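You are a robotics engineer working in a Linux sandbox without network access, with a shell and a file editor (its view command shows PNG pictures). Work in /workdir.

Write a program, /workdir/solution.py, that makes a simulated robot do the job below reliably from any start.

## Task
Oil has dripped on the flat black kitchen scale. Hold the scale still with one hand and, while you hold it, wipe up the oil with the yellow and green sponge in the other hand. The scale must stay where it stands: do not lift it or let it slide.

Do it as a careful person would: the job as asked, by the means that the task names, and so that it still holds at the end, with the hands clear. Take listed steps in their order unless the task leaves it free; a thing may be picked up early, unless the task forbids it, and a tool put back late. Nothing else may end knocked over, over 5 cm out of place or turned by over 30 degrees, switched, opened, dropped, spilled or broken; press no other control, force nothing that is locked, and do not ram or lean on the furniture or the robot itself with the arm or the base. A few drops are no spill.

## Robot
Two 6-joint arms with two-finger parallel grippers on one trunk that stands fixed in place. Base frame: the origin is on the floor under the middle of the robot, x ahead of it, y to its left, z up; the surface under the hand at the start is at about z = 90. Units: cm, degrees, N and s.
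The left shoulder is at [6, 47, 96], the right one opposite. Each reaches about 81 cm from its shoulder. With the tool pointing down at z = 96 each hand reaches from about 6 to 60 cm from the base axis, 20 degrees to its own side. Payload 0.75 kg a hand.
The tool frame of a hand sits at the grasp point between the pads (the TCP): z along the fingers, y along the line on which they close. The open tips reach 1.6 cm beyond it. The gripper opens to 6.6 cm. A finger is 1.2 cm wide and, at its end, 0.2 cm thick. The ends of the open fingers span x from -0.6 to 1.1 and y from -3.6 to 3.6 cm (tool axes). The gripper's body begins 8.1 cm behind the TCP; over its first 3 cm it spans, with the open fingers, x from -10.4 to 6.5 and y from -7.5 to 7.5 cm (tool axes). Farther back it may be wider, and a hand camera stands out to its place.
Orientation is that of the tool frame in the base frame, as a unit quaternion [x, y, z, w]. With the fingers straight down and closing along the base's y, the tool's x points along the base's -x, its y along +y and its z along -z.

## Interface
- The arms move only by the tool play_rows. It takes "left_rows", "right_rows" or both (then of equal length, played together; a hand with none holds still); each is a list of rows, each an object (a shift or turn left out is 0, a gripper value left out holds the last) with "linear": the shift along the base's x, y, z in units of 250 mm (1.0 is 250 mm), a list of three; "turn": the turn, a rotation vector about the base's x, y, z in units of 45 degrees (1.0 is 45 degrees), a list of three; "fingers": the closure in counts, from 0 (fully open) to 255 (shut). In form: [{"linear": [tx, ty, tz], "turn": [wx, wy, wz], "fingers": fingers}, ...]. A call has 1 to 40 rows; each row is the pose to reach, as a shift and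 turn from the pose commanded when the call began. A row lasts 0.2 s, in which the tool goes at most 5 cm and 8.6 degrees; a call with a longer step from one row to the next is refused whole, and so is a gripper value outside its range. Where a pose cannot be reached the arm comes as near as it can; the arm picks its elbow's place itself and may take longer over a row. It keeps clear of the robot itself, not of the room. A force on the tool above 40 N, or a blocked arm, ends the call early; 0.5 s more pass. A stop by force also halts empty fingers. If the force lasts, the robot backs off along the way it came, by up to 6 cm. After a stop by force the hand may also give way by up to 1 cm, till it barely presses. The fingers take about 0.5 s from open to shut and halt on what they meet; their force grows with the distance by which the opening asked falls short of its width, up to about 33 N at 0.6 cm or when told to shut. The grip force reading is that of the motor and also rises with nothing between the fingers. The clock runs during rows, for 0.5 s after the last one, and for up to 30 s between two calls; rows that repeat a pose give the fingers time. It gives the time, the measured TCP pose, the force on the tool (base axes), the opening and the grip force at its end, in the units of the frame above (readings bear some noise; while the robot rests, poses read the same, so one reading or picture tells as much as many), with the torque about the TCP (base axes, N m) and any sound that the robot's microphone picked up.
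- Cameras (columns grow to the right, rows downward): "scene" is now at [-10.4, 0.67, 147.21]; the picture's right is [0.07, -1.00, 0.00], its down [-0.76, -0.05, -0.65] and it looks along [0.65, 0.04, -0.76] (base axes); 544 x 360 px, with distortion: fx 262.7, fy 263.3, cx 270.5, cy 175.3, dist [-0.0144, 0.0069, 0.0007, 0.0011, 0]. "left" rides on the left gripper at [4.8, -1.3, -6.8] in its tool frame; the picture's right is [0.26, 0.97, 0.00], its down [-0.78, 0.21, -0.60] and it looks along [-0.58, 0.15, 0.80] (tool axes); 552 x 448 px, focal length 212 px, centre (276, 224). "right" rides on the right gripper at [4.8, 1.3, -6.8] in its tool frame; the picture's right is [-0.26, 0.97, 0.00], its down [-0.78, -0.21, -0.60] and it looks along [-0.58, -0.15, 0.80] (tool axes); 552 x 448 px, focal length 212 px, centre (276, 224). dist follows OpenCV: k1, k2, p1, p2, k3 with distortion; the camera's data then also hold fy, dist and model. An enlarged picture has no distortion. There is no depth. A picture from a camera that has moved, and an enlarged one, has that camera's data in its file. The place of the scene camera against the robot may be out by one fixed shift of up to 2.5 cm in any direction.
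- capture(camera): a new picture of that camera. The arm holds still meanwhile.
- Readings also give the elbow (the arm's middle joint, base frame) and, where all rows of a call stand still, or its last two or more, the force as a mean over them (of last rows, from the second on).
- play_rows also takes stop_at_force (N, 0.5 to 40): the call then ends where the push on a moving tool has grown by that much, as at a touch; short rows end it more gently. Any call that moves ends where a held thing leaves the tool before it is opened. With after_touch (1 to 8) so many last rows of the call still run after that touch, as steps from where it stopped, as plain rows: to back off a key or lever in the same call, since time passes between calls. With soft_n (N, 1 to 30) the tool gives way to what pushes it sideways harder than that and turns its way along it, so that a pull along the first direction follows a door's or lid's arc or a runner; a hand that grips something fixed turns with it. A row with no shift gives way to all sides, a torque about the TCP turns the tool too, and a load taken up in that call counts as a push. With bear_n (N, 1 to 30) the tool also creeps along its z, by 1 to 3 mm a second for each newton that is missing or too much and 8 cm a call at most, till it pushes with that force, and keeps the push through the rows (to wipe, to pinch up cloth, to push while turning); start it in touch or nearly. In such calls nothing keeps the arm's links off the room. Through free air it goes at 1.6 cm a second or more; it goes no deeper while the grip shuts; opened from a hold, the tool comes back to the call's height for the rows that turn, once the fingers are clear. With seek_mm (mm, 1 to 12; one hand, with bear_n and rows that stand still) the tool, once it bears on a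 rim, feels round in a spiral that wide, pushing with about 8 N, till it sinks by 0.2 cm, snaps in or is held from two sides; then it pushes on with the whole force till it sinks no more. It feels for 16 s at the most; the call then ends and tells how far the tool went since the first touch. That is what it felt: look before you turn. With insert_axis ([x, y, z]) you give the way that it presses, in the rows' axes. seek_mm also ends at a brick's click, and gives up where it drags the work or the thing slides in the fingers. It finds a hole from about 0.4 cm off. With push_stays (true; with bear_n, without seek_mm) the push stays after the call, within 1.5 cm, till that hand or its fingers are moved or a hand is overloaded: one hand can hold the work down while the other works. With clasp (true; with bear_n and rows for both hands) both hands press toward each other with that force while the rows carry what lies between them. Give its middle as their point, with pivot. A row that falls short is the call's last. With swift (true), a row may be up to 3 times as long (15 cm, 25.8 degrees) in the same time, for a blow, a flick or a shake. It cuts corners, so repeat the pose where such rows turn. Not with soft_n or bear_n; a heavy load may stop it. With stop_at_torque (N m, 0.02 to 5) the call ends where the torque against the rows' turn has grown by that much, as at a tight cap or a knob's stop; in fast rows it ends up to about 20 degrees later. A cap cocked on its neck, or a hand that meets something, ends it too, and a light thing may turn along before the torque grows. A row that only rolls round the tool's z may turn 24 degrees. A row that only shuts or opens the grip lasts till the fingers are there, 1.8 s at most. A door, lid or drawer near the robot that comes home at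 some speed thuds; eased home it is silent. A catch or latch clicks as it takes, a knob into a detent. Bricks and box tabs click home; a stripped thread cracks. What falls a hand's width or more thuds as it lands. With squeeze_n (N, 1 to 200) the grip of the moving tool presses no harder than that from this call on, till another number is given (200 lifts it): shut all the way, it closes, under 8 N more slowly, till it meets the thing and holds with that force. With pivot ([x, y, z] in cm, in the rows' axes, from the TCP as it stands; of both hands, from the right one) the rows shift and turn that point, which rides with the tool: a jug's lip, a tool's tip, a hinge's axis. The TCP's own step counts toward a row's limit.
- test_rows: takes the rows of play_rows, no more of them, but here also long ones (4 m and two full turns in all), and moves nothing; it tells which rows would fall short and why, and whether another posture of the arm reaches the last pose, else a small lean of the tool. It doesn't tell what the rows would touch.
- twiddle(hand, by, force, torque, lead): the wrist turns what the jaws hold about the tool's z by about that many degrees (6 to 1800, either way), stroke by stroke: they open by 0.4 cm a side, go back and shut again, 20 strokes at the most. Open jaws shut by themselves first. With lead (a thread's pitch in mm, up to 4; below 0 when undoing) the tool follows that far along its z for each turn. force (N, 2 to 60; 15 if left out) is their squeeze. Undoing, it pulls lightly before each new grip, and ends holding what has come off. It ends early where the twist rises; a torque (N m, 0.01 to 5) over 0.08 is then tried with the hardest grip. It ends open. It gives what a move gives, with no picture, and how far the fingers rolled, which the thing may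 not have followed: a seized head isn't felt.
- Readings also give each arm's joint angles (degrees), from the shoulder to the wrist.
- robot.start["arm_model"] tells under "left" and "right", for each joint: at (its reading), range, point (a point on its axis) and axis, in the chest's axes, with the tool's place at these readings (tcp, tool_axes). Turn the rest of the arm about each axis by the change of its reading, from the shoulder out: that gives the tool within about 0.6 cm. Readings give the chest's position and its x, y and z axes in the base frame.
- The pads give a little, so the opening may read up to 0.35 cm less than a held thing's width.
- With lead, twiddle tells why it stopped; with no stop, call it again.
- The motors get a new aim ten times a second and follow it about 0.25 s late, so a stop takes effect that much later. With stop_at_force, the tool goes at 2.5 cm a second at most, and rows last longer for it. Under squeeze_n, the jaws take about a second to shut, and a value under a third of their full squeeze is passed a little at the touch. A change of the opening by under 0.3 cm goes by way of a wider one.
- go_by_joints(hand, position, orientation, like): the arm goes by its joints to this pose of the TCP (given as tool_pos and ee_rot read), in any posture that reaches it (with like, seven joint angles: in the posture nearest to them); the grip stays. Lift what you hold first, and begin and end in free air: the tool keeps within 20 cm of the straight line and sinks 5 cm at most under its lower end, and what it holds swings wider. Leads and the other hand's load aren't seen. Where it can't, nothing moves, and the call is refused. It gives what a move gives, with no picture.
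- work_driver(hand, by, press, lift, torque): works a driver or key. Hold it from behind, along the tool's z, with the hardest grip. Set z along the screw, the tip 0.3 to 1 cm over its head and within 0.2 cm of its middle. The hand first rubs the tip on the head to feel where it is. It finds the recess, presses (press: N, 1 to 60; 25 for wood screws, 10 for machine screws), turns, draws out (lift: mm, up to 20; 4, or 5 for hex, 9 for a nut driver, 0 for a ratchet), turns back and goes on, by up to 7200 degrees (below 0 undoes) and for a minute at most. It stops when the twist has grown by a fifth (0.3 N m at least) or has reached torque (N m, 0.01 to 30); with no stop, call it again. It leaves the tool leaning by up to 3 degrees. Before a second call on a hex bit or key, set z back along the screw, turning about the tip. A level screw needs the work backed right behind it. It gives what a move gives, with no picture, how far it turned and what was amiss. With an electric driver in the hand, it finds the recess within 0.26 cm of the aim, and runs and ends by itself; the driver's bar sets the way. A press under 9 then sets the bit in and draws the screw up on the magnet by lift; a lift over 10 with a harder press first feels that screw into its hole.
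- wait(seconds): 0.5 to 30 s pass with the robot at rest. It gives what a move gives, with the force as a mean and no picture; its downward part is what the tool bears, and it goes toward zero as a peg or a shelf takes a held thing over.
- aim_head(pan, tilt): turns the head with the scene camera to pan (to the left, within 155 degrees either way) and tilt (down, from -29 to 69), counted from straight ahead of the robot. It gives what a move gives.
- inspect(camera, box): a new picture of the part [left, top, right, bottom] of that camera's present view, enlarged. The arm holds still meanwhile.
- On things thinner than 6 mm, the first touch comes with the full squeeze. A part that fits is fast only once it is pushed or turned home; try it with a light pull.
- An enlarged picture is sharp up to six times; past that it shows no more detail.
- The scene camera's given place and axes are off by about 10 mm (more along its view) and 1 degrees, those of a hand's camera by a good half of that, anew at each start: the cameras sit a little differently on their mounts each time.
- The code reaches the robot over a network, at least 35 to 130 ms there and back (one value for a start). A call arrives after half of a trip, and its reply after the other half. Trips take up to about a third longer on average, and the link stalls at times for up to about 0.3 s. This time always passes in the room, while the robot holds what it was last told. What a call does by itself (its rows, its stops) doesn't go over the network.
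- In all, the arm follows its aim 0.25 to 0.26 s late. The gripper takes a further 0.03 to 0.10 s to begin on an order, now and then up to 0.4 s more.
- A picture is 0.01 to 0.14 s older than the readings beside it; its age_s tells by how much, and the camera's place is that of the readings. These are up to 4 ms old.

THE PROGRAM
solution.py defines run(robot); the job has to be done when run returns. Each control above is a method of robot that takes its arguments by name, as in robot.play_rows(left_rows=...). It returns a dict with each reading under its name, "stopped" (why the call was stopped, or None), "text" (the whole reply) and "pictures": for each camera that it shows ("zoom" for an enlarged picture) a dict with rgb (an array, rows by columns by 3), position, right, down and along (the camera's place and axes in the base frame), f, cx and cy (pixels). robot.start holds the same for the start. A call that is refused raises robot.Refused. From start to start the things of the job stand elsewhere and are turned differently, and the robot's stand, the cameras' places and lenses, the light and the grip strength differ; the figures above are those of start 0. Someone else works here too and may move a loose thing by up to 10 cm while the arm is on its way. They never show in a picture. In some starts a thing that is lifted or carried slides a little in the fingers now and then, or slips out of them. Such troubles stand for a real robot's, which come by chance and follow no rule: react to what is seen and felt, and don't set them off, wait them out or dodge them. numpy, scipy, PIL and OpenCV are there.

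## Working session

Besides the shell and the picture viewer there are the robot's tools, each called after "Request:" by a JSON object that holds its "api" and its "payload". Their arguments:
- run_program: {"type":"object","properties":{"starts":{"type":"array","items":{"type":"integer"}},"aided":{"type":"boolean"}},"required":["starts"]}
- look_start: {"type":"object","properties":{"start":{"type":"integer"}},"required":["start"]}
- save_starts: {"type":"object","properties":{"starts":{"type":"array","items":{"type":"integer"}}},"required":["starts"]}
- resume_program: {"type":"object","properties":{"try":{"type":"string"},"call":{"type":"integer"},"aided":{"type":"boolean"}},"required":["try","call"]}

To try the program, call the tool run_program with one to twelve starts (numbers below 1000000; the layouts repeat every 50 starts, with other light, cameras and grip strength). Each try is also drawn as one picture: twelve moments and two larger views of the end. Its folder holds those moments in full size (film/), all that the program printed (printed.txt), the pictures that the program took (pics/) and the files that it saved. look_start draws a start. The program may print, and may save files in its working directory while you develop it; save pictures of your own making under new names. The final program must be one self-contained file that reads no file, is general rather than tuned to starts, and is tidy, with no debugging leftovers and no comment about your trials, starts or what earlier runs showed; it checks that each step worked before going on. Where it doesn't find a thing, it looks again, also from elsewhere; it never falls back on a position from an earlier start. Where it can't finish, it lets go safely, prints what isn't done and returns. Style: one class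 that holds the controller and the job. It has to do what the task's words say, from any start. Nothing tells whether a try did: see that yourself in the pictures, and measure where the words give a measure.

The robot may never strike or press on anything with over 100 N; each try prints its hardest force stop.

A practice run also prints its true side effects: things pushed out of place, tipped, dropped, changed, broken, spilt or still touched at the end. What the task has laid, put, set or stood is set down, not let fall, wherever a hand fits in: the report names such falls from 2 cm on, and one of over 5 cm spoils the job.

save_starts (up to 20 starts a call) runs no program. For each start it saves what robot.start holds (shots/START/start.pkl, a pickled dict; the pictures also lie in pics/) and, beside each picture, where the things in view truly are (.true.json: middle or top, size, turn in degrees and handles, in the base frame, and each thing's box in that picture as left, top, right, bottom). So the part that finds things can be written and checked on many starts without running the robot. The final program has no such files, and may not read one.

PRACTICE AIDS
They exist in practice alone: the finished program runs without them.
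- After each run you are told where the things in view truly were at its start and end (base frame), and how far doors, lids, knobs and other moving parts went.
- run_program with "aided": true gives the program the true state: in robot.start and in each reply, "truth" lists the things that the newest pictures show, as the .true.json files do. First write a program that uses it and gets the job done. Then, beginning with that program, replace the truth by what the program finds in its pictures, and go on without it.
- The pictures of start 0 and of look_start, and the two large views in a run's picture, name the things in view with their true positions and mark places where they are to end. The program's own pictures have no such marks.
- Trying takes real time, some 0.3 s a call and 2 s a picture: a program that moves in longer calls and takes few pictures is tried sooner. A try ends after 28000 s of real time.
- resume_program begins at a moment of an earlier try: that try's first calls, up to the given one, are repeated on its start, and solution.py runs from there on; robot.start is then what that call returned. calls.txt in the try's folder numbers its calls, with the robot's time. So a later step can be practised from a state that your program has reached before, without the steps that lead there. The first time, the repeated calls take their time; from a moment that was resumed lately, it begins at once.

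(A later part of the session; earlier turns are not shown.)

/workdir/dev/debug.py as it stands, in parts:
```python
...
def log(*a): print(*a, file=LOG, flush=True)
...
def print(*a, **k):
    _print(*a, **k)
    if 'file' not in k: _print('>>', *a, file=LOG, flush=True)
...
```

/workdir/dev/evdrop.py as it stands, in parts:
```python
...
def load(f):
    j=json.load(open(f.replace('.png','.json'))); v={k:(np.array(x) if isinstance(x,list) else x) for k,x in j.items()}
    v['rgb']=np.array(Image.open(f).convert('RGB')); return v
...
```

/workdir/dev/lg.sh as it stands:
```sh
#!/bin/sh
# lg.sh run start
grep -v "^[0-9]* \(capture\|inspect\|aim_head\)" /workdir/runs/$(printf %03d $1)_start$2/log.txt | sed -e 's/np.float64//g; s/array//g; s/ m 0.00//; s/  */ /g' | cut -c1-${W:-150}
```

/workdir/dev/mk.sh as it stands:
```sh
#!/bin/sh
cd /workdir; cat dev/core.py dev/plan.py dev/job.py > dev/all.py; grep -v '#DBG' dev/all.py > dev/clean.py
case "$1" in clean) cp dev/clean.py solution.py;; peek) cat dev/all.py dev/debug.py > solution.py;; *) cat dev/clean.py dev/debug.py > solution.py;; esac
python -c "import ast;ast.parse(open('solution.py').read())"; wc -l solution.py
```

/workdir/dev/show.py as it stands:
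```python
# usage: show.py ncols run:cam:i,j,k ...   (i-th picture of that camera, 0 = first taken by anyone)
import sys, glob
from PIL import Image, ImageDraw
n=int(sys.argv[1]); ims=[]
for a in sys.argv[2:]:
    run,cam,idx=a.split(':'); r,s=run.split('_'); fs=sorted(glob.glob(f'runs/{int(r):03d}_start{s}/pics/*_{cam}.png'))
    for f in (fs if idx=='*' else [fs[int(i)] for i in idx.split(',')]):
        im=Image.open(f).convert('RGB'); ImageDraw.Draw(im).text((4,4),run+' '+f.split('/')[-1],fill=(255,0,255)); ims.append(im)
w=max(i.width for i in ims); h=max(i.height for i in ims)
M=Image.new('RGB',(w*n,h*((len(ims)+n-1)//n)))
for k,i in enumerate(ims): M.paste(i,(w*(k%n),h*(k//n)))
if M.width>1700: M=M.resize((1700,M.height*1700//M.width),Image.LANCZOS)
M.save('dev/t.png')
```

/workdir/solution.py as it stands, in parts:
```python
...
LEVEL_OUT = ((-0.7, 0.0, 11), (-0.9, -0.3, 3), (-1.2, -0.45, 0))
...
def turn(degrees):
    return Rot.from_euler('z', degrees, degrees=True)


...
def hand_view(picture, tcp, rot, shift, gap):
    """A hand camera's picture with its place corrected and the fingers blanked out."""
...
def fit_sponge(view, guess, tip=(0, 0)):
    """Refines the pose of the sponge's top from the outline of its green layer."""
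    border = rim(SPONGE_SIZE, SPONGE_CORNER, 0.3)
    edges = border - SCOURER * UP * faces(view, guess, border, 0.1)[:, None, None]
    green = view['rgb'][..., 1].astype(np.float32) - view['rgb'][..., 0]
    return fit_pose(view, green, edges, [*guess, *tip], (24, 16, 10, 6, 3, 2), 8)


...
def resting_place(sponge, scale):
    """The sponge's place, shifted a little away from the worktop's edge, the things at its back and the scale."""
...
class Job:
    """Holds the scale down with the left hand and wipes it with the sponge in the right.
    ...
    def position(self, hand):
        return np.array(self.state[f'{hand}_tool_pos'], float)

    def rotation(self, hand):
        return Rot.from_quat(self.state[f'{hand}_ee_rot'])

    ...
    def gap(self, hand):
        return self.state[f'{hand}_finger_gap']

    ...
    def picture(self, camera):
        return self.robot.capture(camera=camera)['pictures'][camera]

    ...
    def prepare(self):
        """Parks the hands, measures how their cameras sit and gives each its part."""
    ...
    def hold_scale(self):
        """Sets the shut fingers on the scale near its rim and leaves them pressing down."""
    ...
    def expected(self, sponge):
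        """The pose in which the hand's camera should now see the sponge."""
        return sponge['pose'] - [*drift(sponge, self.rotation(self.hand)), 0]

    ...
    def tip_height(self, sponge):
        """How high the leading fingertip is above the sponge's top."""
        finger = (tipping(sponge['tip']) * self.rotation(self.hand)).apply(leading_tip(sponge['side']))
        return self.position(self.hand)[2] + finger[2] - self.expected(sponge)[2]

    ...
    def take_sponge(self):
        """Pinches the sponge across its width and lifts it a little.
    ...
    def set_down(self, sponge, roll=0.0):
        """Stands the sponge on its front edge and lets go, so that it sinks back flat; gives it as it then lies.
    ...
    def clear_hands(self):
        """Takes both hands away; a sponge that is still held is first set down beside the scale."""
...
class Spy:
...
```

```bash
cd /workdir; python dev/sm.py 47
```

```text
101: oil[19.49] oil[19.41]
   G t41 tw-60 y-12 nudged sc0.97 dz-0.1 dyaw-6 roll 5.17 gap 4.13 c96.0 y-21 oil[19.12] oil[] g3.89 oil[] g3.83 | rel c94.5 t98.1 ->91.6,93.2 y-6 sc1.00 dz-0.1 sc1.00 dz-0.1 sc1.00 dz0.2
102: oil[18.85, 0.12] oil[18.86]
   G t32 tw-42 y-7 nudged sc0.98 dz-0.2 dyaw-4 roll 15.4 gap 3.48 c96.0 y-12 oil[19.16, 0.09] oil[0.09] g3.48 oil[0.12] g3.48 | rel c94.4 t98.1 ->91.6,93.2 y-12 sc1.00 dz0.6 sc1.00 dz0.6 sc1.00 dz0.8
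103: oil[19.9] oil[19.78]
   G t32 tw17 y67 nudged sc0.97 dz0.3 dyaw-2 roll -88. gap 2.4 c97.7 y62 | rel c94.6 t99.6 ->93.3,96.5 y72 sc0.33 dz1.7 !!the right hand was stopped: stopped in row 3 (right hand): the force on the tool passed its limit at 53 N (the readings are from after the stop); the commanded pose is now the measured one. oil[19.77] !!the sponge was not found. !!the sponge was not found. !!the sponge was not found. !!the sponge was not found. !!the sponge was not found. !!the sponge was not found. !!the sponge was not found. !!wiping up the oil. !!the sponge was not found. !!the sponge was not found. !!the sponge was not found. !!the sponge was not found. !!putting the sponge back.
105: oil[19.38] oil[19.38]
   G t39 tw-99 y-56
   G t39 tw-98 y-55 nudged sc0.98 dz-0.1 dyaw-4 roll 2.95 gap 4.74 c95.6 y-63 oil[19.38] oil[] g4.35 oil[] g4.35 | rel c94.2 t97.9 ->91.6,93.2 y-64 sc1.00 dz0.5 sc0.99 dz0.5 sc1.00 dz0.7
106: oil[20.17] oil[20.03]
   G t32 tw-61 y-11 nudged sc0.98 dz0.0 dyaw-3 roll 7.38 gap 3.24 c94.8 y-17 oil[20.02] oil[] g3.06 oil[] g3.06 | rel c93.8 t97.5 ->91.6,93.2 y-19 sc1.00 dz-0.0 sc1.00 dz0.0 sc1.00 dz0.2
108: oil[20.05] oil[20.06]
   G t32 tw58 y-86 nudged sc0.99 dz-0.0 dyaw1 roll 1.54 gap 4.1 c95.8 y-83 oil[20.1] oil[] g4.14 oil[] g4.14 | rel c94.2 t97.8 ->91.6,93.2 y-85 sc0.99 dz0.3 sc1.00 dz0.3 sc1.00 dz0.5
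109: oil[19.65] oil[19.67]
   G t32 tw-56 y-3 nudged sc0.98 dz-0.2 dyaw-4 roll 13.6 gap 3.84 c95.3 y-12 oil[19.77] oil[] g3.84 oil[] g3.84 | rel c93.9 t97.8 ->91.6,93.2 y-31 sc1.00 dz-0.0 sc1.00 dz-0.0 sc1.00 dz0.2 !!the sponge does not lie as it lay.
   G t32 tw-85 y-31
   G t32 tw-85 y-31 nudged sc0.98 dz-0.2 dyaw-5 roll 7.17 gap 3.95 c95.8 y-41 | rel c94.2 t97.9 ->91.6,93.2 y-11 sc1.00 dz0.1 sc1.00 dz0.1 sc1.00 dz0.4
110: oil[18.67] oil[19.24]
   G t33 tw46 y-90 nudged sc0.99 dz-0.0 dyaw3 roll -0.1 gap 4.12 c96.2 y-86 oil[18.6] oil[] g4.12 oil[] g4.12 | rel c94.1 t97.8 ->91.6,93.2 y-89 sc0.99 dz0.3 sc1.00 dz0.4 sc1.00 dz0.6
111: oil[19.64] oil[19.22]
   G t42 tw8 y50 nudged sc0.99 dz-0.2 dyaw9 roll 1.25 gap 4.62 c96.6 y62 oil[19.47] oil[] g4.62 oil[] g4.51 | rel c94.6 t98.5 ->91.6,93.2 y58 sc1.00 dz0.5 sc1.00 dz0.5 sc1.00 dz0.7
112: oil[18.88] oil[18.73]
   G t32 tw28 y74 nudged sc0.99 dz-0.1 dyaw-0 roll 4.74 gap 3.7 c95.9 y72 oil[19.25] oil[] g3.67 oil[] g3.67 | rel c94.3 t98.0 ->91.6,93.2 y66 sc1.00 dz-0.1 sc0.98 dz-0.1 sc1.00 dz0.1
114: oil[20.64] oil[20.63]
   G t37 tw-30 y25 nudged sc0.98 dz-0.2 dyaw-5 roll 4.60 gap 4.47 c96.3 y22 oil[20.7] oil[] g4.47 oil[] g4.47 | rel c94.9 t98.5 ->91.6,93.2 y10 sc0.99 dz0.4 sc1.00 dz0.4 sc1.00 dz0.6
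115: oil[20.07] oil[20.13]
   G t32 tw-37 y4 nudged sc0.89 dz-0.2 dyaw-2 roll 5.13 gap 3.82 c95.5 y3 oil[20.13] oil[] g3.53 oil[] g3.53 | rel c94.5 t98.2 ->91.6,93.2 y9 sc1.00 dz-0.2 sc0.99 dz-0.2 sc1.00 dz0.0
```

```bash
cd /workdir && W=150 dev/lg.sh 47 103 | sed -n 18,90p; python dev/show.py 4 '47_103:right:2,3,4,5,6,7,8,9' 47_103:scene:-1,-2,-3
```

```text
 find_scale 0.6313238893348287
13 13.7 move<hold_scale l [34.51 7.53 98.89] st 40.4 F [2.5, -1.5, 7.0] gap 6.6 0.1 - 
 fit_scale [ 43.4 0.55 91.48 271.52] tip [-1.24 -2.98] sc 0.97 seen 1.00
15 15.5 hold_scale l [34.48 7.54 98.64] st 40.3 F [1.6, 0.8, 5.4] gap 0.0 25.3 - 
16 17.1 move<hold_scale l [33.89 7.82 94.28] st 38.3 F [1.3, -1.4, 7.8] gap 0.0 25.6 - 
17 18.2 move<hold_scale l [34.04 7.85 93.91] st 38.1 F [0.9, -2.3, 6.8] gap 0.0 25.7 - 
18 21.6 press<hold_scale l [34.24 7.65 92.89] st 37.6 F [-1.8, 3.6, 14.5] gap 0.0 25.6 H 
 choose_tilt 32
 fit_sponge [ 31.94 -15.83 95.75 67.14] tip [-0. -0.] sc 1.00 seen 1.00
 choose_grasp (([ 31.94, -15.83, 93.2 , 67.14]), 32, 1, 17)
21 26.3 move<move_beside<hover_over_sponge r [ 28. -19.83 104.77] st 33.7 F [-0.1, -1.4, 6.3] gap 6.6 0.1 H 
 fit_sponge [ 29.71 -15.45 94.37 66.37] tip [-1.95 -0.13] sc 1.00 seen 1.00
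23 28.4 move<move_beside<take_sponge r [ 25.81 -16.83 101.14] st 32.2 F [1.1, -0.8, 7.7] gap 6.6 0.1 H 
 fit_sponge [ 29.55 -15.4 93.87 66.56] tip [-2.76 -0.54] sc 0.99 seen 1.00
25 30.1 move<move_beside<take_sponge r [ 26.31 -15.18 97.85] st 31.4 F [0.4, 0.3, 7.6] gap 6.6 0.0 H 
 fit_sponge [ 29.61 -15.38 93.68 66.35] tip [-2.79 -0.49] sc 0.99 seen 1.00
27 32.4 move<move_beside<edge_in r [ 26.96 -15.54 96.54] st 30.6 F [-1.6, 0.9, 7.5] gap 6.6 0.2 H 
28 34.2 move<move_beside<edge_in r [ 27.97 -15.95 95.77] st 30.3 F [-2.3, 1.3, 7.7] gap 6.6 0.0 H 
29 35.9 move<move_beside<edge_in r [ 28.86 -16.86 95.28] st 30.2 F [-5.6, -7.6, 1.6] gap 6.6 0.1 H 
 T sponge [30.6, -15.8, 91.6] top 93.2 yaw 68
30 37.6 move<move_beside<edge_in r [ 29.76 -16.73 95.03] st 30.8 F [-7.5, -9.0, -0.3] gap 6.6 0.1 H 
 T sponge [30.9, -15.7, 91.6] top 93.2 yaw 67
 fit_sponge [ 30.53 -15.56 93.96 64.43] tip [-2.03 0.31] sc 0.97 seen 1.00
32 38.9 move<move_beside<edge_in r [ 30.07 -16.62 95.09] st 31.1 F [-6.6, -9.9, -3.1] gap 6.6 0.1 H 
 T sponge [31.2, -15.6, 91.6] top 93.2 yaw 65
33 40.3 move<move_beside<edge_in r [ 30.39 -16.68 94.68] st 31.9 F [-8.8, -7.9, -1.9] gap 6.6 0.1 H 
 T sponge [31.2, -15.7, 91.6] top 93.3 yaw 65
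34 41.6 move<move_beside<edge_in r [ 30.75 -17. 94.52] st 32.0 F [-9.8, -6.9, -0.2] gap 6.6 0.1 H 
 T sponge [31.4, -15.7, 91.9] top 93.8 yaw 64
35 43.0 sink<take_sponge r [ 30.95 -16.85 93.89] st 31.7 F [0.8, 1.5, 9.4] gap 6.6 0.0 H 
 T sponge [31.5, -15.8, 92.0] top 94.3 yaw 65
36 44.4 sink<take_sponge r [ 30.9 -16.91 93.12] st 31.4 F [1.7, -0.1, 7.9] gap 6.6 0.0 H 
 T sponge [31.3, -15.4, 93.3] top 96.5 yaw 50
37 48.5 take_sponge r [ 30.8 -16.85 92.92] st 31.3 F [-2.7, -0.6, 3.7] gap 2.4 6.1 H 
 T sponge [31.6, -15.4, 93.3] top 96.6 yaw 62
38 49.9 move<rise<take_sponge r [ 30.58 -17.07 95.66] st 33.0 F [0.6, 1.6, -11.6] gap 2.4 6.0 H 
 T sponge [31.5, -15.7, 95.9] top 99.3 yaw 62
39 51.1 move<rise<take_sponge r [ 30.88 -16.89 97.4 ] st 33.5 F [0.3, 2.5, -9.3] gap 2.4 6.0 H 
 T sponge [31.8, -15.5, 97.7] top 101.0 yaw 62
 sponge_roll -88.06762780320389
41 52.4 move<set_down<take_sponge r [ 30.2 -16.39 97.79] st 33.6 F [11.4, 9.3, 1.1] gap 2.4 5.5 H 
 T sponge [31.2, -15.1, 98.1] top 101.4 yaw 62
42 54.9 move<set_down<take_sponge r [ 32.01 -15.92 98.04] st 45.2 F [-13.7, -8.3, -3.6] gap 2.4 5.8 H 
 T sponge [33.3, -15.0, 97.4] top 102.5 yaw 58
43 56.5 move<set_down<take_sponge r [ 32.37 -15.79 95.86] st 45.0 F [1.0, 1.9, 5.1] gap 2.4 5.7 H 
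 T sponge [33.6, -14.8, 95.2] top 100.3 yaw 60
44 58.0 sink<set_down<take_sponge r [ 32.38 -15.72 95.23] st 44.9 F [1.6, 0.9, 5.9] gap 2.4 5.8 H 
 T sponge [33.6, -14.7, 94.6] top 99.6 yaw 60
45 59.6 let_go<set_down<take_sponge r [ 32.38 -15.73 95.14] st 44.8 F [0.2, -0.6, 5.2] gap 6.55 0.1 H 
 T sponge [31.1, -16.8, 93.3] top 96.5 yaw 72
 fit_sponge [ 29.88 -15.94 95.61 70.09] tip [-2.79 0.46] sc 0.33 seen 1.00
47 61.2 sink<let_go<set_down r [ 32.5 -15.64 93.33] st 44.0 F [6.5, -3.8, 29.5] gap 6.43 0.1 H 
 T sponge [31.2, -16.7, 93.1] top 96.6 yaw 70
48 62.4 sink<let_go<set_down r [ 32.49 -15.62 93.41] st 43.9 F [-2.0, -2.0, 3.0] gap 6.53 0.0 - stopped in row 3 (right hand): the force on the tool p
 T sponge [31.2, -16.7, 93.2] top 96.6 yaw 70
>> Setback: the right hand was stopped: stopped in row 3 (right hand): the force on the tool passed its limit at 53 N (the readings are from after the
49 64.5 move<rise<park r [ 32.69 -15.42 100.74] st 47.2 F [0.5, 0.1, -8.4] gap 6.55 0.0 - ['stops so far: 1, the hardest at 53 N']
 T sponge [31.0, -16.7, 93.3] top 96.5 yaw 71
50 65.5 move<rise<park r [ 32.38 -15.62 101.98] st 47.4 F [1.1, 1.5, -9.3] gap 6.55 0.1 - ['stops so far: 1, the hardest at 53 N']
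51 68.1 move<park<hold_scale r [ 28.53 -40.13 111.12] st 42.0 F [11.1, 4.4, 5.5] gap 6.55 0.2 - ['stops so far: 1, the hardest at 53 N']
52 70.3 move<rise<park l [ 34.37 7.61 100.53] st 41.0 F [-0.8, -0.5, -9.9] gap 0.0 26.4 - ['stops so far: 1, the hardest at 53 N']
53 71.4 move<rise<park l [ 34.38 7.58 101.89] st 41.4 F [1.1, -0.2, -6.9] gap 0.0 25.8 - ['stops so far: 1, the hardest at 53 N']
54 74.6 move<park<hold_scale l [ 28.29 32.76 111.42] st 44.5 F [-0.7, -0.3, -9.1] gap 6.6 0.0 - ['stops so far: 1, the hardest at 53 N']
 fit_scale [ 44.97 -0.01 93.75 270.37] tip [-0. 0.] sc 1.00 seen 1.00
 find_scale 0.7550362059675981
 fit_scale [ 44.69 -0.01 94.04 270.25] tip [0. 0.] sc 0.98 seen 1.00
 find_oil [(19.77, ([0.03, 2.33]), ([5.9, 5.1]))]
 choose_hold (([-6.6, -8.7, 0. ]), (-68.4717388921328))
58 79.5 move<hold_scale l [ 35.19 8.02 106.34] st 44.9 F [-5.8, 9.1, -1.7] gap 6.6 0.1 - ['stops so far: 1, the hardest at 53 N']
 fit_scale [ 43.39 0.52 91.23 271.55] tip [-0.61 -2.84] sc 0.90 seen 1.00
 find_scale 0.6512693926977418
60 81.1 move<hold_scale l [34.38 7.49 99.08] st 40.6 F [2.7, -2.1, 7.4] gap 6.6 0.1 - ['stops so far: 1, the hardest at 53 N']
 fit_scale [ 43.45 0.58 91.42 271.58] tip [-1.08 -3.05] sc 0.99 seen 1.00
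```

View /workdir/dev/t.png

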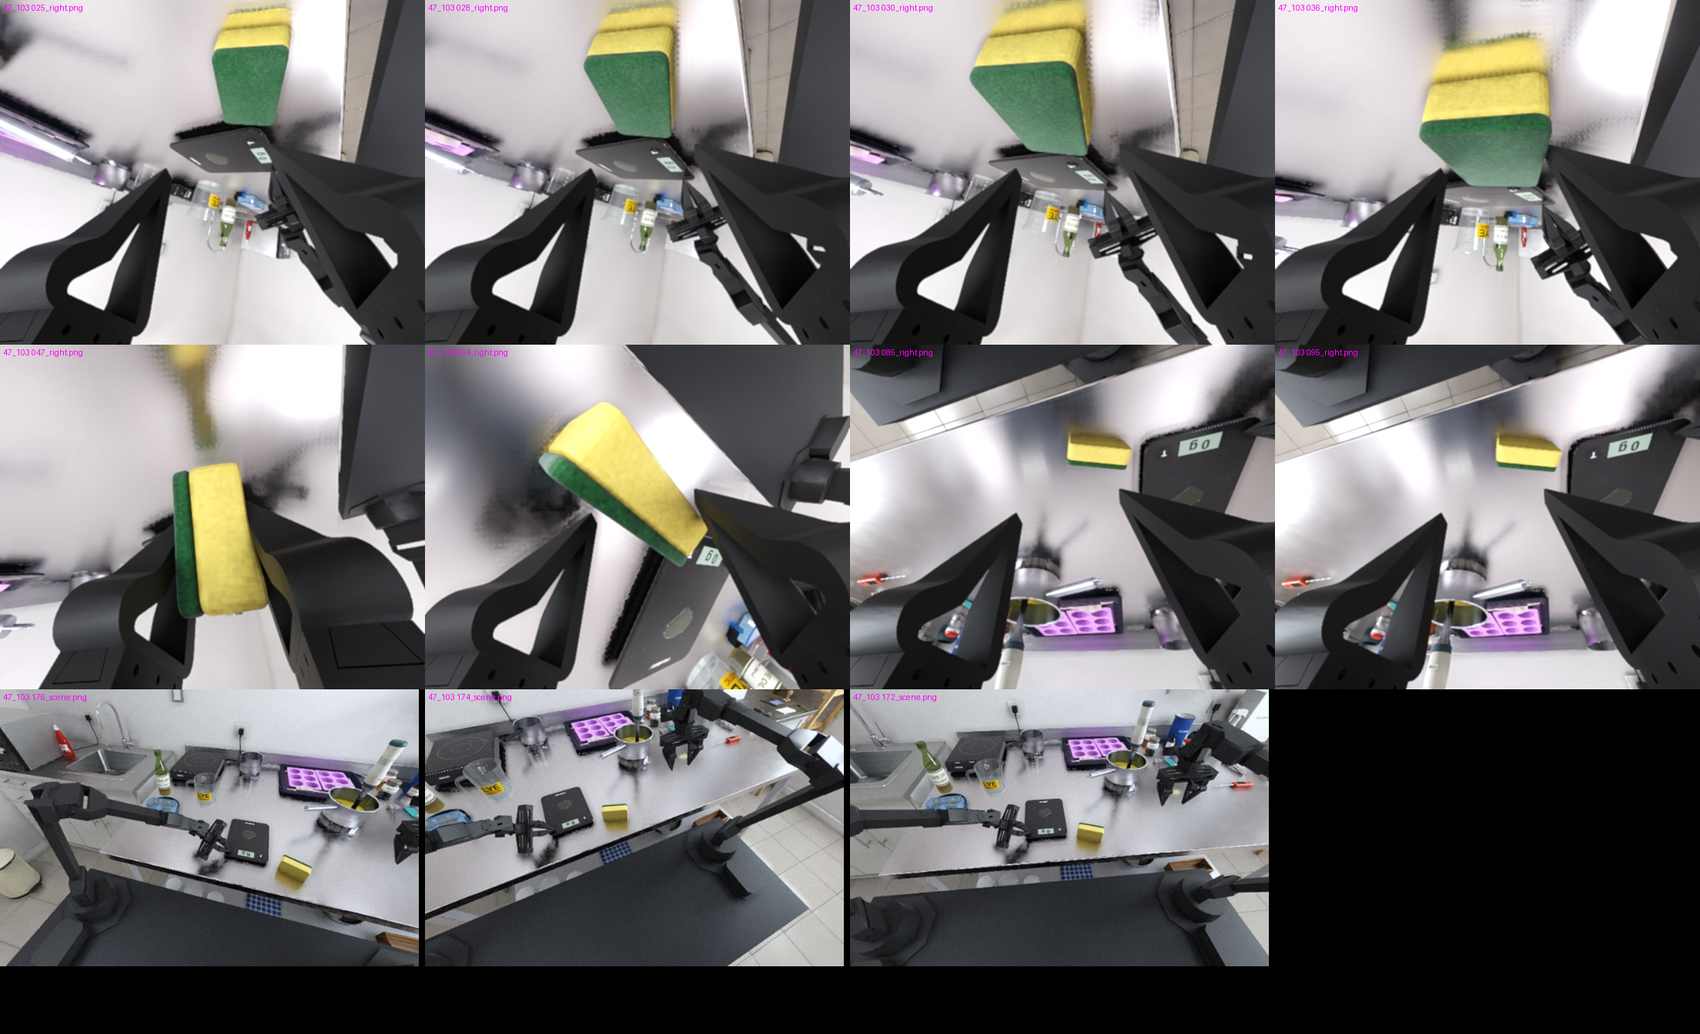

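```bash
cd /workdir && python - <<'E'
import json,glob
f=sorted(glob.glob('shots/*/pics/*scene*.true.json'))[0]
d=json.load(open(f)); d=d['things'] if isinstance(d,dict) else d
print([t for t in d if t['name']=='sponge'])
E
cat > dev/tl.py <<'E'
import sys,glob,re
num=lambda s:[float(x) for x in re.findall(r'-?\d+\.?\d*',s.replace('np.float64',''))]
for d in sorted(glob.glob('/workdir/runs/0*')):
    if int(d.split('/')[-1][:3])<int(sys.argv[1]): continue
    try: L=open(d+'/log.txt').read().split('\n')
    except Exception: continue
    T=None; seq=None
    for i,l in enumerate(L):
        nxt=L[i+1] if i+1<len(L) else ''
        if '  T sponge' in l: T=num(l)
        if '  T sponge' in nxt: T=num(nxt)
        if T is None: continue
        if 'choose_grasp' in l: seq=[]; head=l
        if seq is None: continue
        if 'edge_in' in l: seq.append(f'e{T[3]-93.2:.1f}')
        elif re.search(r'\d sink<take',l): seq.append(f's{T[3]-93.2:.1f}')
        elif re.search(r'\d take_sponge',l): seq.append(f'G{T[3]-93.2:.1f}')
        elif 'sponge_roll' in l:
            r=l.split()[1][:5]
            if max(float(s[1:]) for s in seq)>float(sys.argv[2]) or r=='None' or abs(float(r))>12: print(d.split('/')[-1],' '.join(seq),'roll',r)
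            else: print('.',end='',file=sys.stderr)
            seq=None
E
python dev/tl.py 20 0.25
```

```text
[{'name': 'sponge', 'centre': [47.0, -7.9, 91.6], 'corners': [[50.8, -11.8, 91.7], [49.1, -3.0, 92.9], [43.2, -4.1, 90.3], [44.9, -12.9, 90.3]], 'top_z': 93.2, 'box': [296, 134, 332, 159]}]
023_start63 e1.8 e1.8 e1.8 e1.8 e1.8 e1.8 e1.8 s1.8 s1.8 G1.9 roll 2.413
023_start70 e1.8 e1.8 e1.8 e1.8 e1.8 e1.8 e1.8 s1.8 s1.8 G1.9 roll 3.567
023_start78 e1.8 e1.8 e1.8 e1.8 e1.8 e2.0 e2.0 s1.8 s1.8 G1.8 roll 0.202
023_start84 e1.8 e1.8 e1.8 e1.8 e1.8 e1.9 e1.8 s1.8 s1.8 s1.8 G1.8 roll 8.468
023_start86 e1.8 e1.8 e1.8 e2.0 e3.0 e1.8 e1.8 G2.0 roll -6.32
032_start79 e0.0 e0.0 e0.0 e0.0 e0.0 e0.0 e0.0 s0.0 s0.0 G0.0 roll 18.21
033_start37 e0.0 e0.0 e0.0 e0.0 e0.0 e0.1 e0.8 s0.7 s1.1 s1.5 G1.7 roll 42.82
033_start66 e0.0 e0.0 e0.0 e0.0 e0.0 e0.0 e0.0 s0.1 s0.4 G0.3 roll 14.77
034_start37 e0.0 e0.0 e0.0 e0.0 e0.0 e0.1 e0.6 s0.8 s1.1 s1.7 G1.8 roll 42.78
035_start113 e0.0 e0.0 e0.0 e0.0 e0.0 e0.5 e0.9 s1.0 s1.6 G2.2 roll 46.39
045_start95 e0.0 e0.0 e0.0 e0.0 e0.0 e0.0 e0.0 s0.1 s0.4 G0.2 roll 20.95
047_start102 e0.0 e0.0 e0.0 e0.0 e0.0 e0.0 e0.0 s0.0 s0.0 G0.0 roll 15.45
047_start103 e0.0 e0.0 e0.0 e0.0 e0.0 e0.1 e0.6 s1.1 s3.3 G3.4 roll -88.0
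047_start109 e0.0 e0.0 e0.0 e0.0 e0.0 e0.0 e0.0 s0.0 s0.2 G0.1 roll 13.60................................................................................
```

```bash
cd /workdir && cat dev/cyc.py; echo ------; cat dev/ex.sh; echo -----; cat dev/test_grip.py | head -60; echo ----; cat dev/evroll.py; echo ----; cat dev/evdrop.py | head -20
```

```text
import sys,glob,re
for d in sorted(glob.glob(f'/workdir/runs/{int(sys.argv[1]):03d}_*')):
    print('##',d.split('/')[-1]); T=None; line=''
    for l in open(d+'/log.txt'):
        if 'T sponge' in l:
            m=re.search(r'\[(.*)\] top (\S+) yaw (\S+)',l); T=[*map(float,m.group(1).split(',')),float(m.group(2)),float(m.group(3))]; mx=max(mx,T[3]) if line else 0
        elif '== cycle' in l:
            if line: print(line,'| end',T,'max',mx)
            line=' '.join(l.split()[2:7]).replace('side ','s').replace('tilt ','t')+f" tw {float(l.split()[-1]):.0f}"; mx=0; T0=T
        elif 'tip beside' in l or 'tip (-0.7' in l or 'tip deep' in l:
            v=re.search(r'\[(.*)\]',l).group(1).split(); line+=f' | {float(v[1]):.1f},{float(v[2]):.1f}'
            if 'beside' not in l: line+=f" mv {((T[0]-T0[0])**2+(T[1]-T0[1])**2)**.5:.1f} dy {(T[4]-T0[4]+90)%180-90:.0f}"
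        elif 'sponge_roll' in l: line+=f" max {mx} roll {l.split()[1][:4]}"
        elif 'tip down' in l:
            v=re.search(r'\[(.*)\]',l).group(1).split(); line+=f' | d {float(v[2]):.1f} c {T[2]} top {T[3]}'
        elif 'opened' in l: line+=f' -> {T[3]}'; mx=0
    print(line,'| end',T,'max',mx)
------
#!/bin/sh
cd /workdir; python - "$1" <<'P'
import sys,textwrap
open('solution.py','w').write(open('dev/exp_free2.py').read().replace('MOVES',textwrap.indent(sys.argv[1],'    ')))
P
-----


IN = [(-0.6, 0.8, 20), (-0.6, -0.3, 18), (-0.7, -1.0, 11), (-0.9, -1.5, 3), (-1.2, -1.6, 0)]
AHEAD, DEPTH, DIP = -0.9, 2.55, 30
SQUEEZE_N = 9

def tip_of(j, sponge, tag):
    side = sponge['side']; rot = j.rotation('right'); out = []
    for s in (side, -side):
        tip = j.position('right') + Rot.from_rotvec([*sponge['tip'], 0], degrees=True).apply(rot.apply([FINGER[1, 0], s * OPENING / 2, FINGERTIP]))
        out.append(turn(-sponge['pose'][3]).apply(tip - sponge['pose'][:3]) * [1, side, 1] - [0, 3, 0])
    log('      tip', tag, out[0], 'B z', out[1][2].round(2))
    return out[0]

def glide(j, sponge, way):
    p0, r0 = j.beside(sponge, *way[0])
    for a, b in zip(way[:-1], way[1:]):
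        rows = []
        for t in np.arange(1, 6) / 5:
            p, r = j.beside(sponge, *(np.array(a) + t * (np.array(b) - a)))
            rows.append({'linear': ((p - p0) / 25).tolist(), 'turn': ((r * r0.inv()).as_rotvec(degrees=True) / 45).tolist()})
        j.play('right', rows); p0, r0 = p, r
        tip_of(j, sponge, b)

def sink(j, z):
    for _ in range(5):
        left = j.position('right')[2] - z
        if left < 0.3: break
        j.play('right', [{'linear': [0, 0, -0.8 * left * t / 25]} for t in (0.34, 0.67, 1, 1)])

def beside(self, sponge, height, aside, roll):
    middle, azimuth = sponge['pose'][:3], sponge['pose'][3]
    ahead, left = heading(azimuth), heading(azimuth + 90)
    side = sponge['side']
    rot = Rot.from_rotvec(-side * roll * ahead, degrees=True) * pointing(azimuth, self.tilt)
    back = 0.9 * np.tan(np.radians(self.tilt)) * max(height - 1.2, 0) - AHEAD
    fingertip = middle + side * (SPONGE_SIZE[1] / 2 + aside) * left + height * UP - back * ahead
    untip = Rot.from_rotvec([*-sponge['tip'], 0], degrees=True)
    return (fingertip - rot.apply([FINGER[1, 0], side * OPENING / 2, FINGERTIP]), untip * rot)
Job.beside = beside

def run(robot):
    j = Job(Spy(robot)); j.prepare(); j.locate_scale()
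    j.scale = np.array([*j.scale_seen[:2], SCALE_TOP, j.scale_seen[3]]); j.tilt = choose_tilt(j.stain_middle(j.scale))
    scale = place(j.scale, block(*[(-side / 2, side / 2) for side in SCALE_SIZE], (0, 0)))
    pose = j.locate_sponge()
    pose[2:] = SPONGE_TOP, choose_grasp(pose, j.tilt, cKDTree(scale), None)
    side = 1 if (SHOULDER['right'] - pose[:3]) @ heading(pose[3] + 90) > 0 else -1
    sponge = {'pose': pose, 'tip': np.zeros(2), 'side': side}; home = None
    for cycle in range(3):
        log('== cycle', cycle, 'side', sponge['side'], 'tilt', j.tilt, 'twist', wrap(pose[3] - bearing(pose[:3] - SHOULDER['right'])))
        j.move('right', *j.beside(sponge, 8, 0.8, 20), within=1.5)
        sponge = j.sight_sponge(sponge, close=False)
        for height in (4, 1.2):
            j.move('right', *j.beside(sponge, height, 0.8, 20), pace=1.2, within=0.6, tries=2)
            sponge = j.sight_sponge(sponge, close=True)
        home = home or {**sponge, 'pose': sponge['pose'] + [np.clip(np.clip(sponge['pose'][0], 31, 42) - sponge['pose'][0], -3.5, 3.5), 0, 0, 0]}
        tip_of(j, sponge, 'hover')
        p, r = j.beside(sponge, *IN[0])
        j.move('right', p, r, pace=0.6, tries=1); sink(j, p[2])
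----
import sys,glob,json
exec(open('dev/clean.py').read())
from PIL import Image
def load(f):
    v={k:(np.array(x) if isinstance(x,list) else x) for k,x in json.load(open(f[:-4]+'.json')).items()}
    v['rgb']=np.array(Image.open(f).convert('RGB')); return v
if __name__=='__main__':
  for f in sys.argv[1:]:
    v=load(f); y=0.97*v['right']-0.21*v['down']-0.15*v['along']
    print(f, sponge_roll(v,bearing(y)-90))
----
exec(open('dev/core.py').read()); exec(open('dev/plan.py').read())
import glob,re,json,sys
from PIL import Image
np.set_printoptions(precision=2,suppress=True)
num=lambda s:[float(x) for x in re.findall(r'-?\d+\.?\d*',s.replace('np.float64',''))]
def load(f):
    j=json.load(open(f.replace('.png','.json'))); v={k:(np.array(x) if isinstance(x,list) else x) for k,x in j.items()}
    v['rgb']=np.array(Image.open(f).convert('RGB')); return v
def cases():
  for d in sorted(glob.glob('runs/0*')):
    try: L=open(d+'/log.txt').read().split('\n')
    except: continue
    oil=[i for i,l in enumerate(L) if 'find_oil' in l]
    if len(oil)<3 or not any('Done: wiping' in l for l in L): continue
    i=oil[-1]; fs=[l for l in L[:i] if 'fit_scale' in l][-1]; n=[l for l in L[:i] if 'inspect' in l and 'oil_left' in l]
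    if not n: continue
    n=int(n[-1].split()[0]); f=d+f'/pics/{n:03d}_zoom.png'
    zs=sorted(glob.glob(d+'/pics/*_zoom.png')); f=min(zs,key=lambda z:abs(int(z.split('/')[-1][:3])-n))
    yield d,f,num(fs)[:4]
if __name__=='__main__':
```

```bash
cd /workdir && ls runs | tail -3 && diff dev/job.py dev/job_v45.py; grep -n "WIPE_N\|^SWEEP\|^NUDGE\|^LEVEL_OUT\|^RUN_UP" dev/core.py; cat runs/047_start103/pics/036_right.json | head -c 900
```

```text
047_start112
047_start114
047_start115
362c362
<         """Rubs the sponge once over the stain, shifted toward a patch of oil and clear of the button."""
---
>         """Rubs the sponge once round the stain, shifted toward a patch of oil and clear of the button."""
366c366
<         corners = middle + toward * min(1, 1.5 / (np.linalg.norm(toward) + 1e-6)) + wiping_path(self.hand, azimuth)
---
>         corners = middle + toward * min(1, 1.5 / (np.linalg.norm(toward) + 1e-6)) + wiping_loop(self.hand, azimuth)
34:HOLD_N, WIPE_N, SQUEEZE_N = 10, 2, 9
43:RUN_UP = ((0.2, 1.7, 20), (-0.6, 0.8, 20))
44:NUDGE = ((-0.6, -0.3, 18), (-0.7, -0.9, 13))
45:LEVEL_OUT = ((-0.7, 0.0, 11), (-0.9, -0.3, 3), (-1.2, -0.45, 0))
52:SWEEP = np.array([[0, -2, 0], [0, 1.5, 0], [-2.5, 3.3, 0], [-4, 3.3, 0], [-4, -2, 0]])
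{"position": [24.95, -23.09, 97.71], "right": [-0.8038, 0.5931, -0.0475], "down": [0.1425, 0.2693, 0.9524], "along": [0.5777, 0.7587, -0.301], "f": 212.3, "cx": 276.0, "cy": 224.0, "age_s": 0.119}
```

```bash
cd /workdir && cat > dev/cycle_shim.py <<'E'


CYCLES = 3
_edge_in = Job.edge_in
def edge_in(self, sponge, ways):
    _edge_in(self, sponge, ways)
    if ways is LEVEL_OUT:
        pic = self.picture(self.hand)
        view = hand_view(pic, self.position(self.hand), self.rotation(self.hand), self.mount[self.hand], self.gap(self.hand))
        fit = fit_sponge(view, self.expected(sponge), sponge['tip'])
        d = turn(-sponge['pose'][3]).apply([*(fit['tip'] - sponge['tip']), 0])
        log('   LEAN', round(d[0] * sponge['side'], 1), round(d[1], 1), 'sc', round(fit['score'], 2), 'dz', round(fit['pose'][2] - self.expected(sponge)[2], 2), 'tiph', round(self.tip_height(sponge), 2))
Job.edge_in = edge_in
def run(robot):
    j = Job(Spy(robot)); j.prepare(); j.hold_scale()
    for cycle in range(CYCLES):
        try:
            if not j.carrying: j.take_sponge()
            j.set_down(resting_place(j.home['right'], j.scale))
        except RuntimeError as e:
            print('Setback:', e)
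    j.clear_hands()
E
cat > dev/tl.py <<'E'
import sys,glob,re
num=lambda s:[float(x) for x in re.findall(r'-?\d+\.?\d*',s.replace('np.float64',''))]
for run in sys.argv[1:]:
  for d in sorted(glob.glob(f'/workdir/runs/{int(run):03d}_*')):
    L=open(d+'/log.txt').read().split('\n'); T=[0]*5; out=d.split('/')[-1]
    for i,l in enumerate(L):
        nxt=L[i+1] if i+1<len(L) else ''
        if '  T sponge' in l: T=num(l)
        if '  T sponge' in nxt: T=num(nxt)
        t=f'{T[3]-93.2:.1f}'.replace('0.0','.')
        if 'choose_grasp' in l: v=num(l); out+=f'\n  t{v[4]:.0f} s{v[5]:.0f} tw{v[6]:4.0f} '
        elif 'edge_in' in l: out+=f' {t}'
        elif 'LEAN' in l: out+=' ['+l.split('LEAN')[1].strip()+']'
        elif re.search(r'\d sink<take',l): out+=f' s{t}'
        elif re.search(r'\d take_sponge',l): out+=f' G{t} '+re.search(r'gap (\S+)',l).group(1)
        elif 'sponge_roll' in l: out+=' roll '+l.split()[1][:4]
        elif re.search(r'\d let_go',l): out+=f' | open {t}'
        elif re.search(r'\d sink<let_go',l): out+=f' SINK{t}'
        elif 'rise<lift_off' in l: out+=f' {t}'
        elif '>> Setback' in l or '>> Not' in l: out+=' !!'+l[12:70].strip()
    print(out)
E
dev/mk.sh && cat dev/cycle_shim.py >> solution.py
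```

```text
998 solution.py
```

Request:
{"api": "run_program", "payload": {"starts": [103,37,113,66,109,95], "aided": true}}

```text
start 103: the program ran to its end; ended at 127 s after 99 calls; force stops 1, the hardest at 51 N; side effects: sponge tipped; picture: runs/048_start103/film.png
truly, at the start (base frame, cm): sponge middle [30.5, -15.8, 91.6]; kitchen scale middle [43.0, 0.0, 90.9], turned -90.0 degrees; kitchen scale tare button middle [34.4, -5.5, 91.9], slid to -0.0 (shut 0.0, open 0.2); cordless stick blender middle [67.5, -43.5, 108.5], turned -90.0 degrees; saucepan of soap batter middle [68.5, -36.4, 96.3], turned -90.0 degrees; jug of lye solution middle [64.0, 25.0, 97.2], turned 110.0 degrees
truly, at the end (base frame, cm): sponge middle [30.6, -16.4, 93.3]; kitchen scale middle [43.1, -0.1, 90.9], turned -90.0 degrees; splash goggles middle [56.6, 44.1, 91.9], turned -87.0 degrees; kitchen scale tare button middle [34.5, -5.6, 91.9], slid to -0.0 (shut 0.0, open 0.2); jug of lye solution middle [64.0, 25.0, 97.2], turned 110.0 degrees; cordless stick blender middle [67.5, -43.5, 108.5], turned -90.0 degrees; lid middle [68.0, 49.0, 113.3], turned -70.0 degrees; saucepan of soap batter middle [68.5, -36.4, 96.3], turned -90.0 degrees; bottle of olive oil middle [68.0, 49.0, 101.9], turned -70.0 degrees
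truly, parts that move: kitchen scale tare button slides from 0 (shut) to 2 (open) mm: -0 at the start, -0 to -0 on the way, -0 at the end
Setback: the right hand was stopped: stopped in row 3 (right hand): the force on the tool passed its limit at 51 N (the readings are from after the stop); the commanded pose is now the measured one
Setback: the sponge was not found

start 37: the program ran to its end; ended at 157 s after 137 calls; force stops 0; side effects: none; picture: runs/048_start37/film.png
truly, at the start (base frame, cm): sponge middle [40.6, -19.5, 91.6]; kitchen scale middle [41.3, 5.6, 90.9], turned 18.0 degrees; kitchen scale tare button middle [49.2, -0.9, 91.9], slid to -0.0 (shut 0.0, open 0.2); jug of lye solution middle [64.0, 30.0, 97.2], turned 110.0 degrees
truly, at the end (base frame, cm): sponge middle [39.7, -19.7, 91.6]; kitchen scale middle [41.3, 5.6, 90.9], turned 17.0 degrees; splash goggles middle [56.6, 49.1, 91.9], turned -87.0 degrees; jug of lye solution middle [64.0, 30.0, 97.2], turned 110.0 degrees; cordless stick blender middle [67.5, -38.5, 108.5], turned -90.0 degrees; kitchen scale tare button middle [49.1, -1.0, 91.9], slid to -0.0 (shut 0.0, open 0.2); saucepan of soap batter middle [68.5, -31.4, 96.3], turned -90.0 degrees
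truly, parts that move: kitchen scale tare button slides from 0 (shut) to 2 (open) mm: -0 at the start, -0 to -0 on the way, -0 at the end; induction plate heat dial turns from 210 (shut) to 0 (open) degrees: 210 at the start, 210 to 210 on the way, 210 at the end

start 113: the program ran to its end; ended at 131 s after 101 calls; force stops 1, the hardest at 43 N; side effects: sponge tipped; picture: runs/048_start113/film.png
truly, at the start (base frame, cm): sponge middle [46.7, -8.6, 91.6]; kitchen scale middle [43.9, 10.1, 90.9], turned 2.0 degrees; probe thermometer middle [58.0, -87.1, 90.9], turned -90.0 degrees; jug of lye solution middle [64.0, 35.0, 97.2], turned 110.0 degrees; spatula with a wooden handle middle [73.5, -68.5, 90.6], turned -178.0 degrees
truly, at the end (base frame, cm): sponge middle [45.6, -10.5, 93.3]; kitchen scale middle [44.0, 10.0, 90.9], turned 2.0 degrees; splash goggles middle [56.6, 54.1, 91.9], turned -87.0 degrees; jug of lye solution middle [64.0, 35.0, 97.2], turned 110.0 degrees; cordless stick blender middle [67.5, -33.5, 108.5], turned -90.0 degrees; kitchen scale tare button middle [49.8, 1.6, 91.9], slid to -0.0 (shut 0.0, open 0.2); saucepan of soap batter middle [68.5, -26.4, 96.3], turned -90.0 degrees
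truly, parts that move: kitchen scale tare button slides from 0 (shut) to 2 (open) mm: -0 at the start, -0 to -0 on the way, -0 at the end
Setback: the right hand was stopped: stopped in row 4 (right hand): the force on the tool passed its limit at 43 N (the readings are from after the stop); the commanded pose is now the measured one
Setback: the sponge was not found

start 66: the program ran to its end; ended at 194 s after 154 calls; force stops 0; side effects: none; picture: runs/048_start66/film.png
truly, at the start (base frame, cm): sponge middle [45.8, -24.6, 91.6]; kitchen scale middle [43.1, -1.0, 90.9], turned -150.0 degrees; kitchen scale tare button middle [34.0, 3.7, 91.9], slid to -0.0 (shut 0.0, open 0.2); jug of lye solution middle [64.0, 25.0, 97.2], turned 110.0 degrees
truly, at the end (base frame, cm): sponge middle [45.1, -23.9, 91.6]; kitchen scale middle [43.1, -1.1, 90.9], turned -151.0 degrees; splash goggles middle [56.6, 44.1, 91.9], turned -87.0 degrees; kitchen scale tare button middle [34.1, 3.7, 91.9], slid to -0.0 (shut 0.0, open 0.2); cordless stick blender middle [67.5, -43.5, 108.5], turned -90.0 degrees; jug of lye solution middle [64.0, 25.0, 97.2], turned 110.0 degrees; lid middle [68.0, 49.0, 113.3], turned -70.0 degrees; bottle of olive oil middle [68.0, 49.0, 101.9], turned -70.0 degrees
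truly, parts that move: kitchen scale tare button slides from 0 (shut) to 2 (open) mm: -0 at the start, -0 to -0 on the way, -0 at the end; induction plate heat dial turns from 210 (shut) to 0 (open) degrees: 210 at the start, 210 to 210 on the way, 210 at the end

start 109: the program ran to its end; ended at 147 s after 128 calls; force stops 0; side effects: none; picture: runs/048_start109/film.png
truly, at the start (base frame, cm): sponge middle [29.0, -17.4, 91.6]; kitchen scale middle [43.0, 5.0, 90.9], turned -90.0 degrees; kitchen scale tare button middle [34.4, -0.5, 91.9], slid to -0.0 (shut 0.0, open 0.2); cordless stick blender middle [67.5, -38.5, 108.5], turned -90.0 degrees; jug of lye solution middle [64.0, 30.0, 97.2], turned 110.0 degrees; saucepan of soap batter middle [68.5, -31.5, 96.3], turned -90.0 degrees
truly, at the end (base frame, cm): sponge middle [28.6, -17.0, 91.6]; kitchen scale middle [43.1, 4.9, 90.9], turned -90.0 degrees; splash goggles middle [56.6, 49.1, 91.9], turned -87.0 degrees; jug of lye solution middle [64.0, 30.0, 97.2], turned 110.0 degrees; cordless stick blender middle [67.5, -38.5, 108.5], turned -90.0 degrees; kitchen scale tare button middle [34.5, -0.6, 91.9], slid to -0.0 (shut 0.0, open 0.2); lid middle [68.0, 54.0, 113.3], turned -70.0 degrees; saucepan of soap batter middle [68.5, -31.5, 96.3], turned -90.0 degrees
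truly, parts that move: kitchen scale tare button slides from 0 (shut) to 2 (open) mm: -0 at the start, -0 to -0 on the way, -0 at the end

start 95: the program ran to its end; ended at 264 s after 189 calls; force stops 0; side effects: none; picture: runs/048_start95/film.png
truly, at the start (base frame, cm): sponge middle [51.6, -15.7, 91.6]; kitchen scale middle [48.3, 4.1, 90.9], turned 100.0 degrees; kitchen scale tare button middle [55.8, 11.0, 91.9], slid to -0.0 (shut 0.0, open 0.2); probe thermometer middle [63.0, -92.1, 90.9], turned -90.0 degrees
truly, at the end (base frame, cm): sponge middle [48.4, -15.4, 91.6]; kitchen scale middle [48.4, 4.0, 90.9], turned 100.0 degrees; splash goggles middle [61.6, 49.1, 91.9], turned -87.0 degrees; kitchen scale tare button middle [55.9, 10.9, 91.9], slid to -0.0 (shut 0.0, open 0.2); jug of lye solution middle [69.0, 30.0, 97.2], turned 110.0 degrees; cordless stick blender middle [72.5, -38.5, 108.5], turned -90.0 degrees
truly, parts that move: kitchen scale tare button slides from 0 (shut) to 2 (open) mm: -0 at the start, -0 to -0 on the way, -0 at the end
```

```bash
cd /workdir; python dev/tl.py 48
```

```text
048_start103
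  t32 s1 tw  17  . . . . . . . . [0.2 -0.4 sc 0.98 dz -0.04 tiph -1.18] s. s. G. 4.54 roll 2.76 | open . . . .
  t32 s1 tw  16  . . . . . . 0.5 0.5 [-5.2 -0.4 sc 0.97 dz 0.19 tiph -1.16] s1.3 s3.4 G3.3 2.38 roll -88. | open 3.3 SINK3.4 SINK3.4 !!the right hand was stopped: stopped in row 3 (right hand): !!the sponge was not found
048_start109
  t32 s-1 tw -56  . . . . 0.1 0.1 . . [-0.3 -0.5 sc 0.94 dz -0.34 tiph -1.23] s. s0.1 G0.1 4.33 roll 10.5 | open . . . .
  t32 s-1 tw -64  . . . . . . . . [-0.5 -0.5 sc 0.97 dz -0.32 tiph -1.24] s. s0.2 G0.1 4.33 roll 10.8 | open . . . .
  t32 s-1 tw -66  . . . . . . . . [-0.6 -0.5 sc 0.96 dz -0.25 tiph -1.2] s. s0.2 G0.1 4.48 roll 11.2 | open . . . .
048_start113
  t40 s1 tw   9  . . . . . . . . [0.4 0.9 sc 0.98 dz 0.16 tiph -1.19] s. s. G. 4.71 roll 1.01 | open . . .
  t40 s1 tw   8  . . . . . 0.6 1.0 1.0 [-10.1 3.2 sc 0.99 dz 0.49 tiph -1.12] s1.2 s3.7 G3.3 2.4 roll -88. | open 3.3 SINK3.3 SINK3.3 !!the right hand was stopped: stopped in row 4 (right hand): !!the sponge was not found
048_start37
  t32 s1 tw  18  . . . . . . . . [-0.0 -0.3 sc 0.95 dz -0.16 tiph -1.22] s. s. G. 4.57 roll 4.87 | open . . . .
  t32 s1 tw  13  . . . . . . . . [0.1 -0.2 sc 0.93 dz -0.13 tiph -1.15] s. s. G. 4.69 roll 4.05 | open . . . .
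  t32 s1 tw  13  . . . . . . . . [0.0 -0.4 sc 0.94 dz -0.12 tiph -1.25] s. s. G. 4.73 roll 2.79 | open . . . .
048_start66
  t32 s-1 tw -86  . . . . . . . . [-0.8 0.9 sc 0.82 dz 0.02 tiph -1.05] s0.1 s0.5 G0.4 4.69 roll 16.1 | open . . . .
  t32 s-1 tw-114 
  t32 s1 tw  62  . . . . . . . . [0.8 -0.9 sc 0.91 dz -0.15 tiph -1.27] s. s. G. 4.54 roll 2.81 | open . . . .
  t32 s-1 tw -85  . . . . . . . . [-0.8 0.7 sc 0.94 dz 0.03 tiph -1.14] s0.2 s0.5 G0.4 4.69 roll 14.6 | open . . .
048_start95
  t32 s-1 tw -90 
  t32 s-1 tw -91  . . . . . . . . [-0.3 0.6 sc 0.97 dz 0.0 tiph -1.1] s. s. G. 4.52 roll 12.3 | open . . . .
  t32 s-1 tw -97 
  t32 s-1 tw -98  . . . . . . . . [0.1 0.4 sc 0.88 dz -0.04 tiph -1.17] s0.1 s0.3 s0.5 G0.7 4.6 roll 23.4 | open . . . . .
  t32 s1 tw  63 
  t32 s1 tw  59  . . . . . . . . [0.0 -0.2 sc 0.91 dz -0.05 tiph -1.28] s. s. G. 3.94 roll 1.30 | open . . . . .
```

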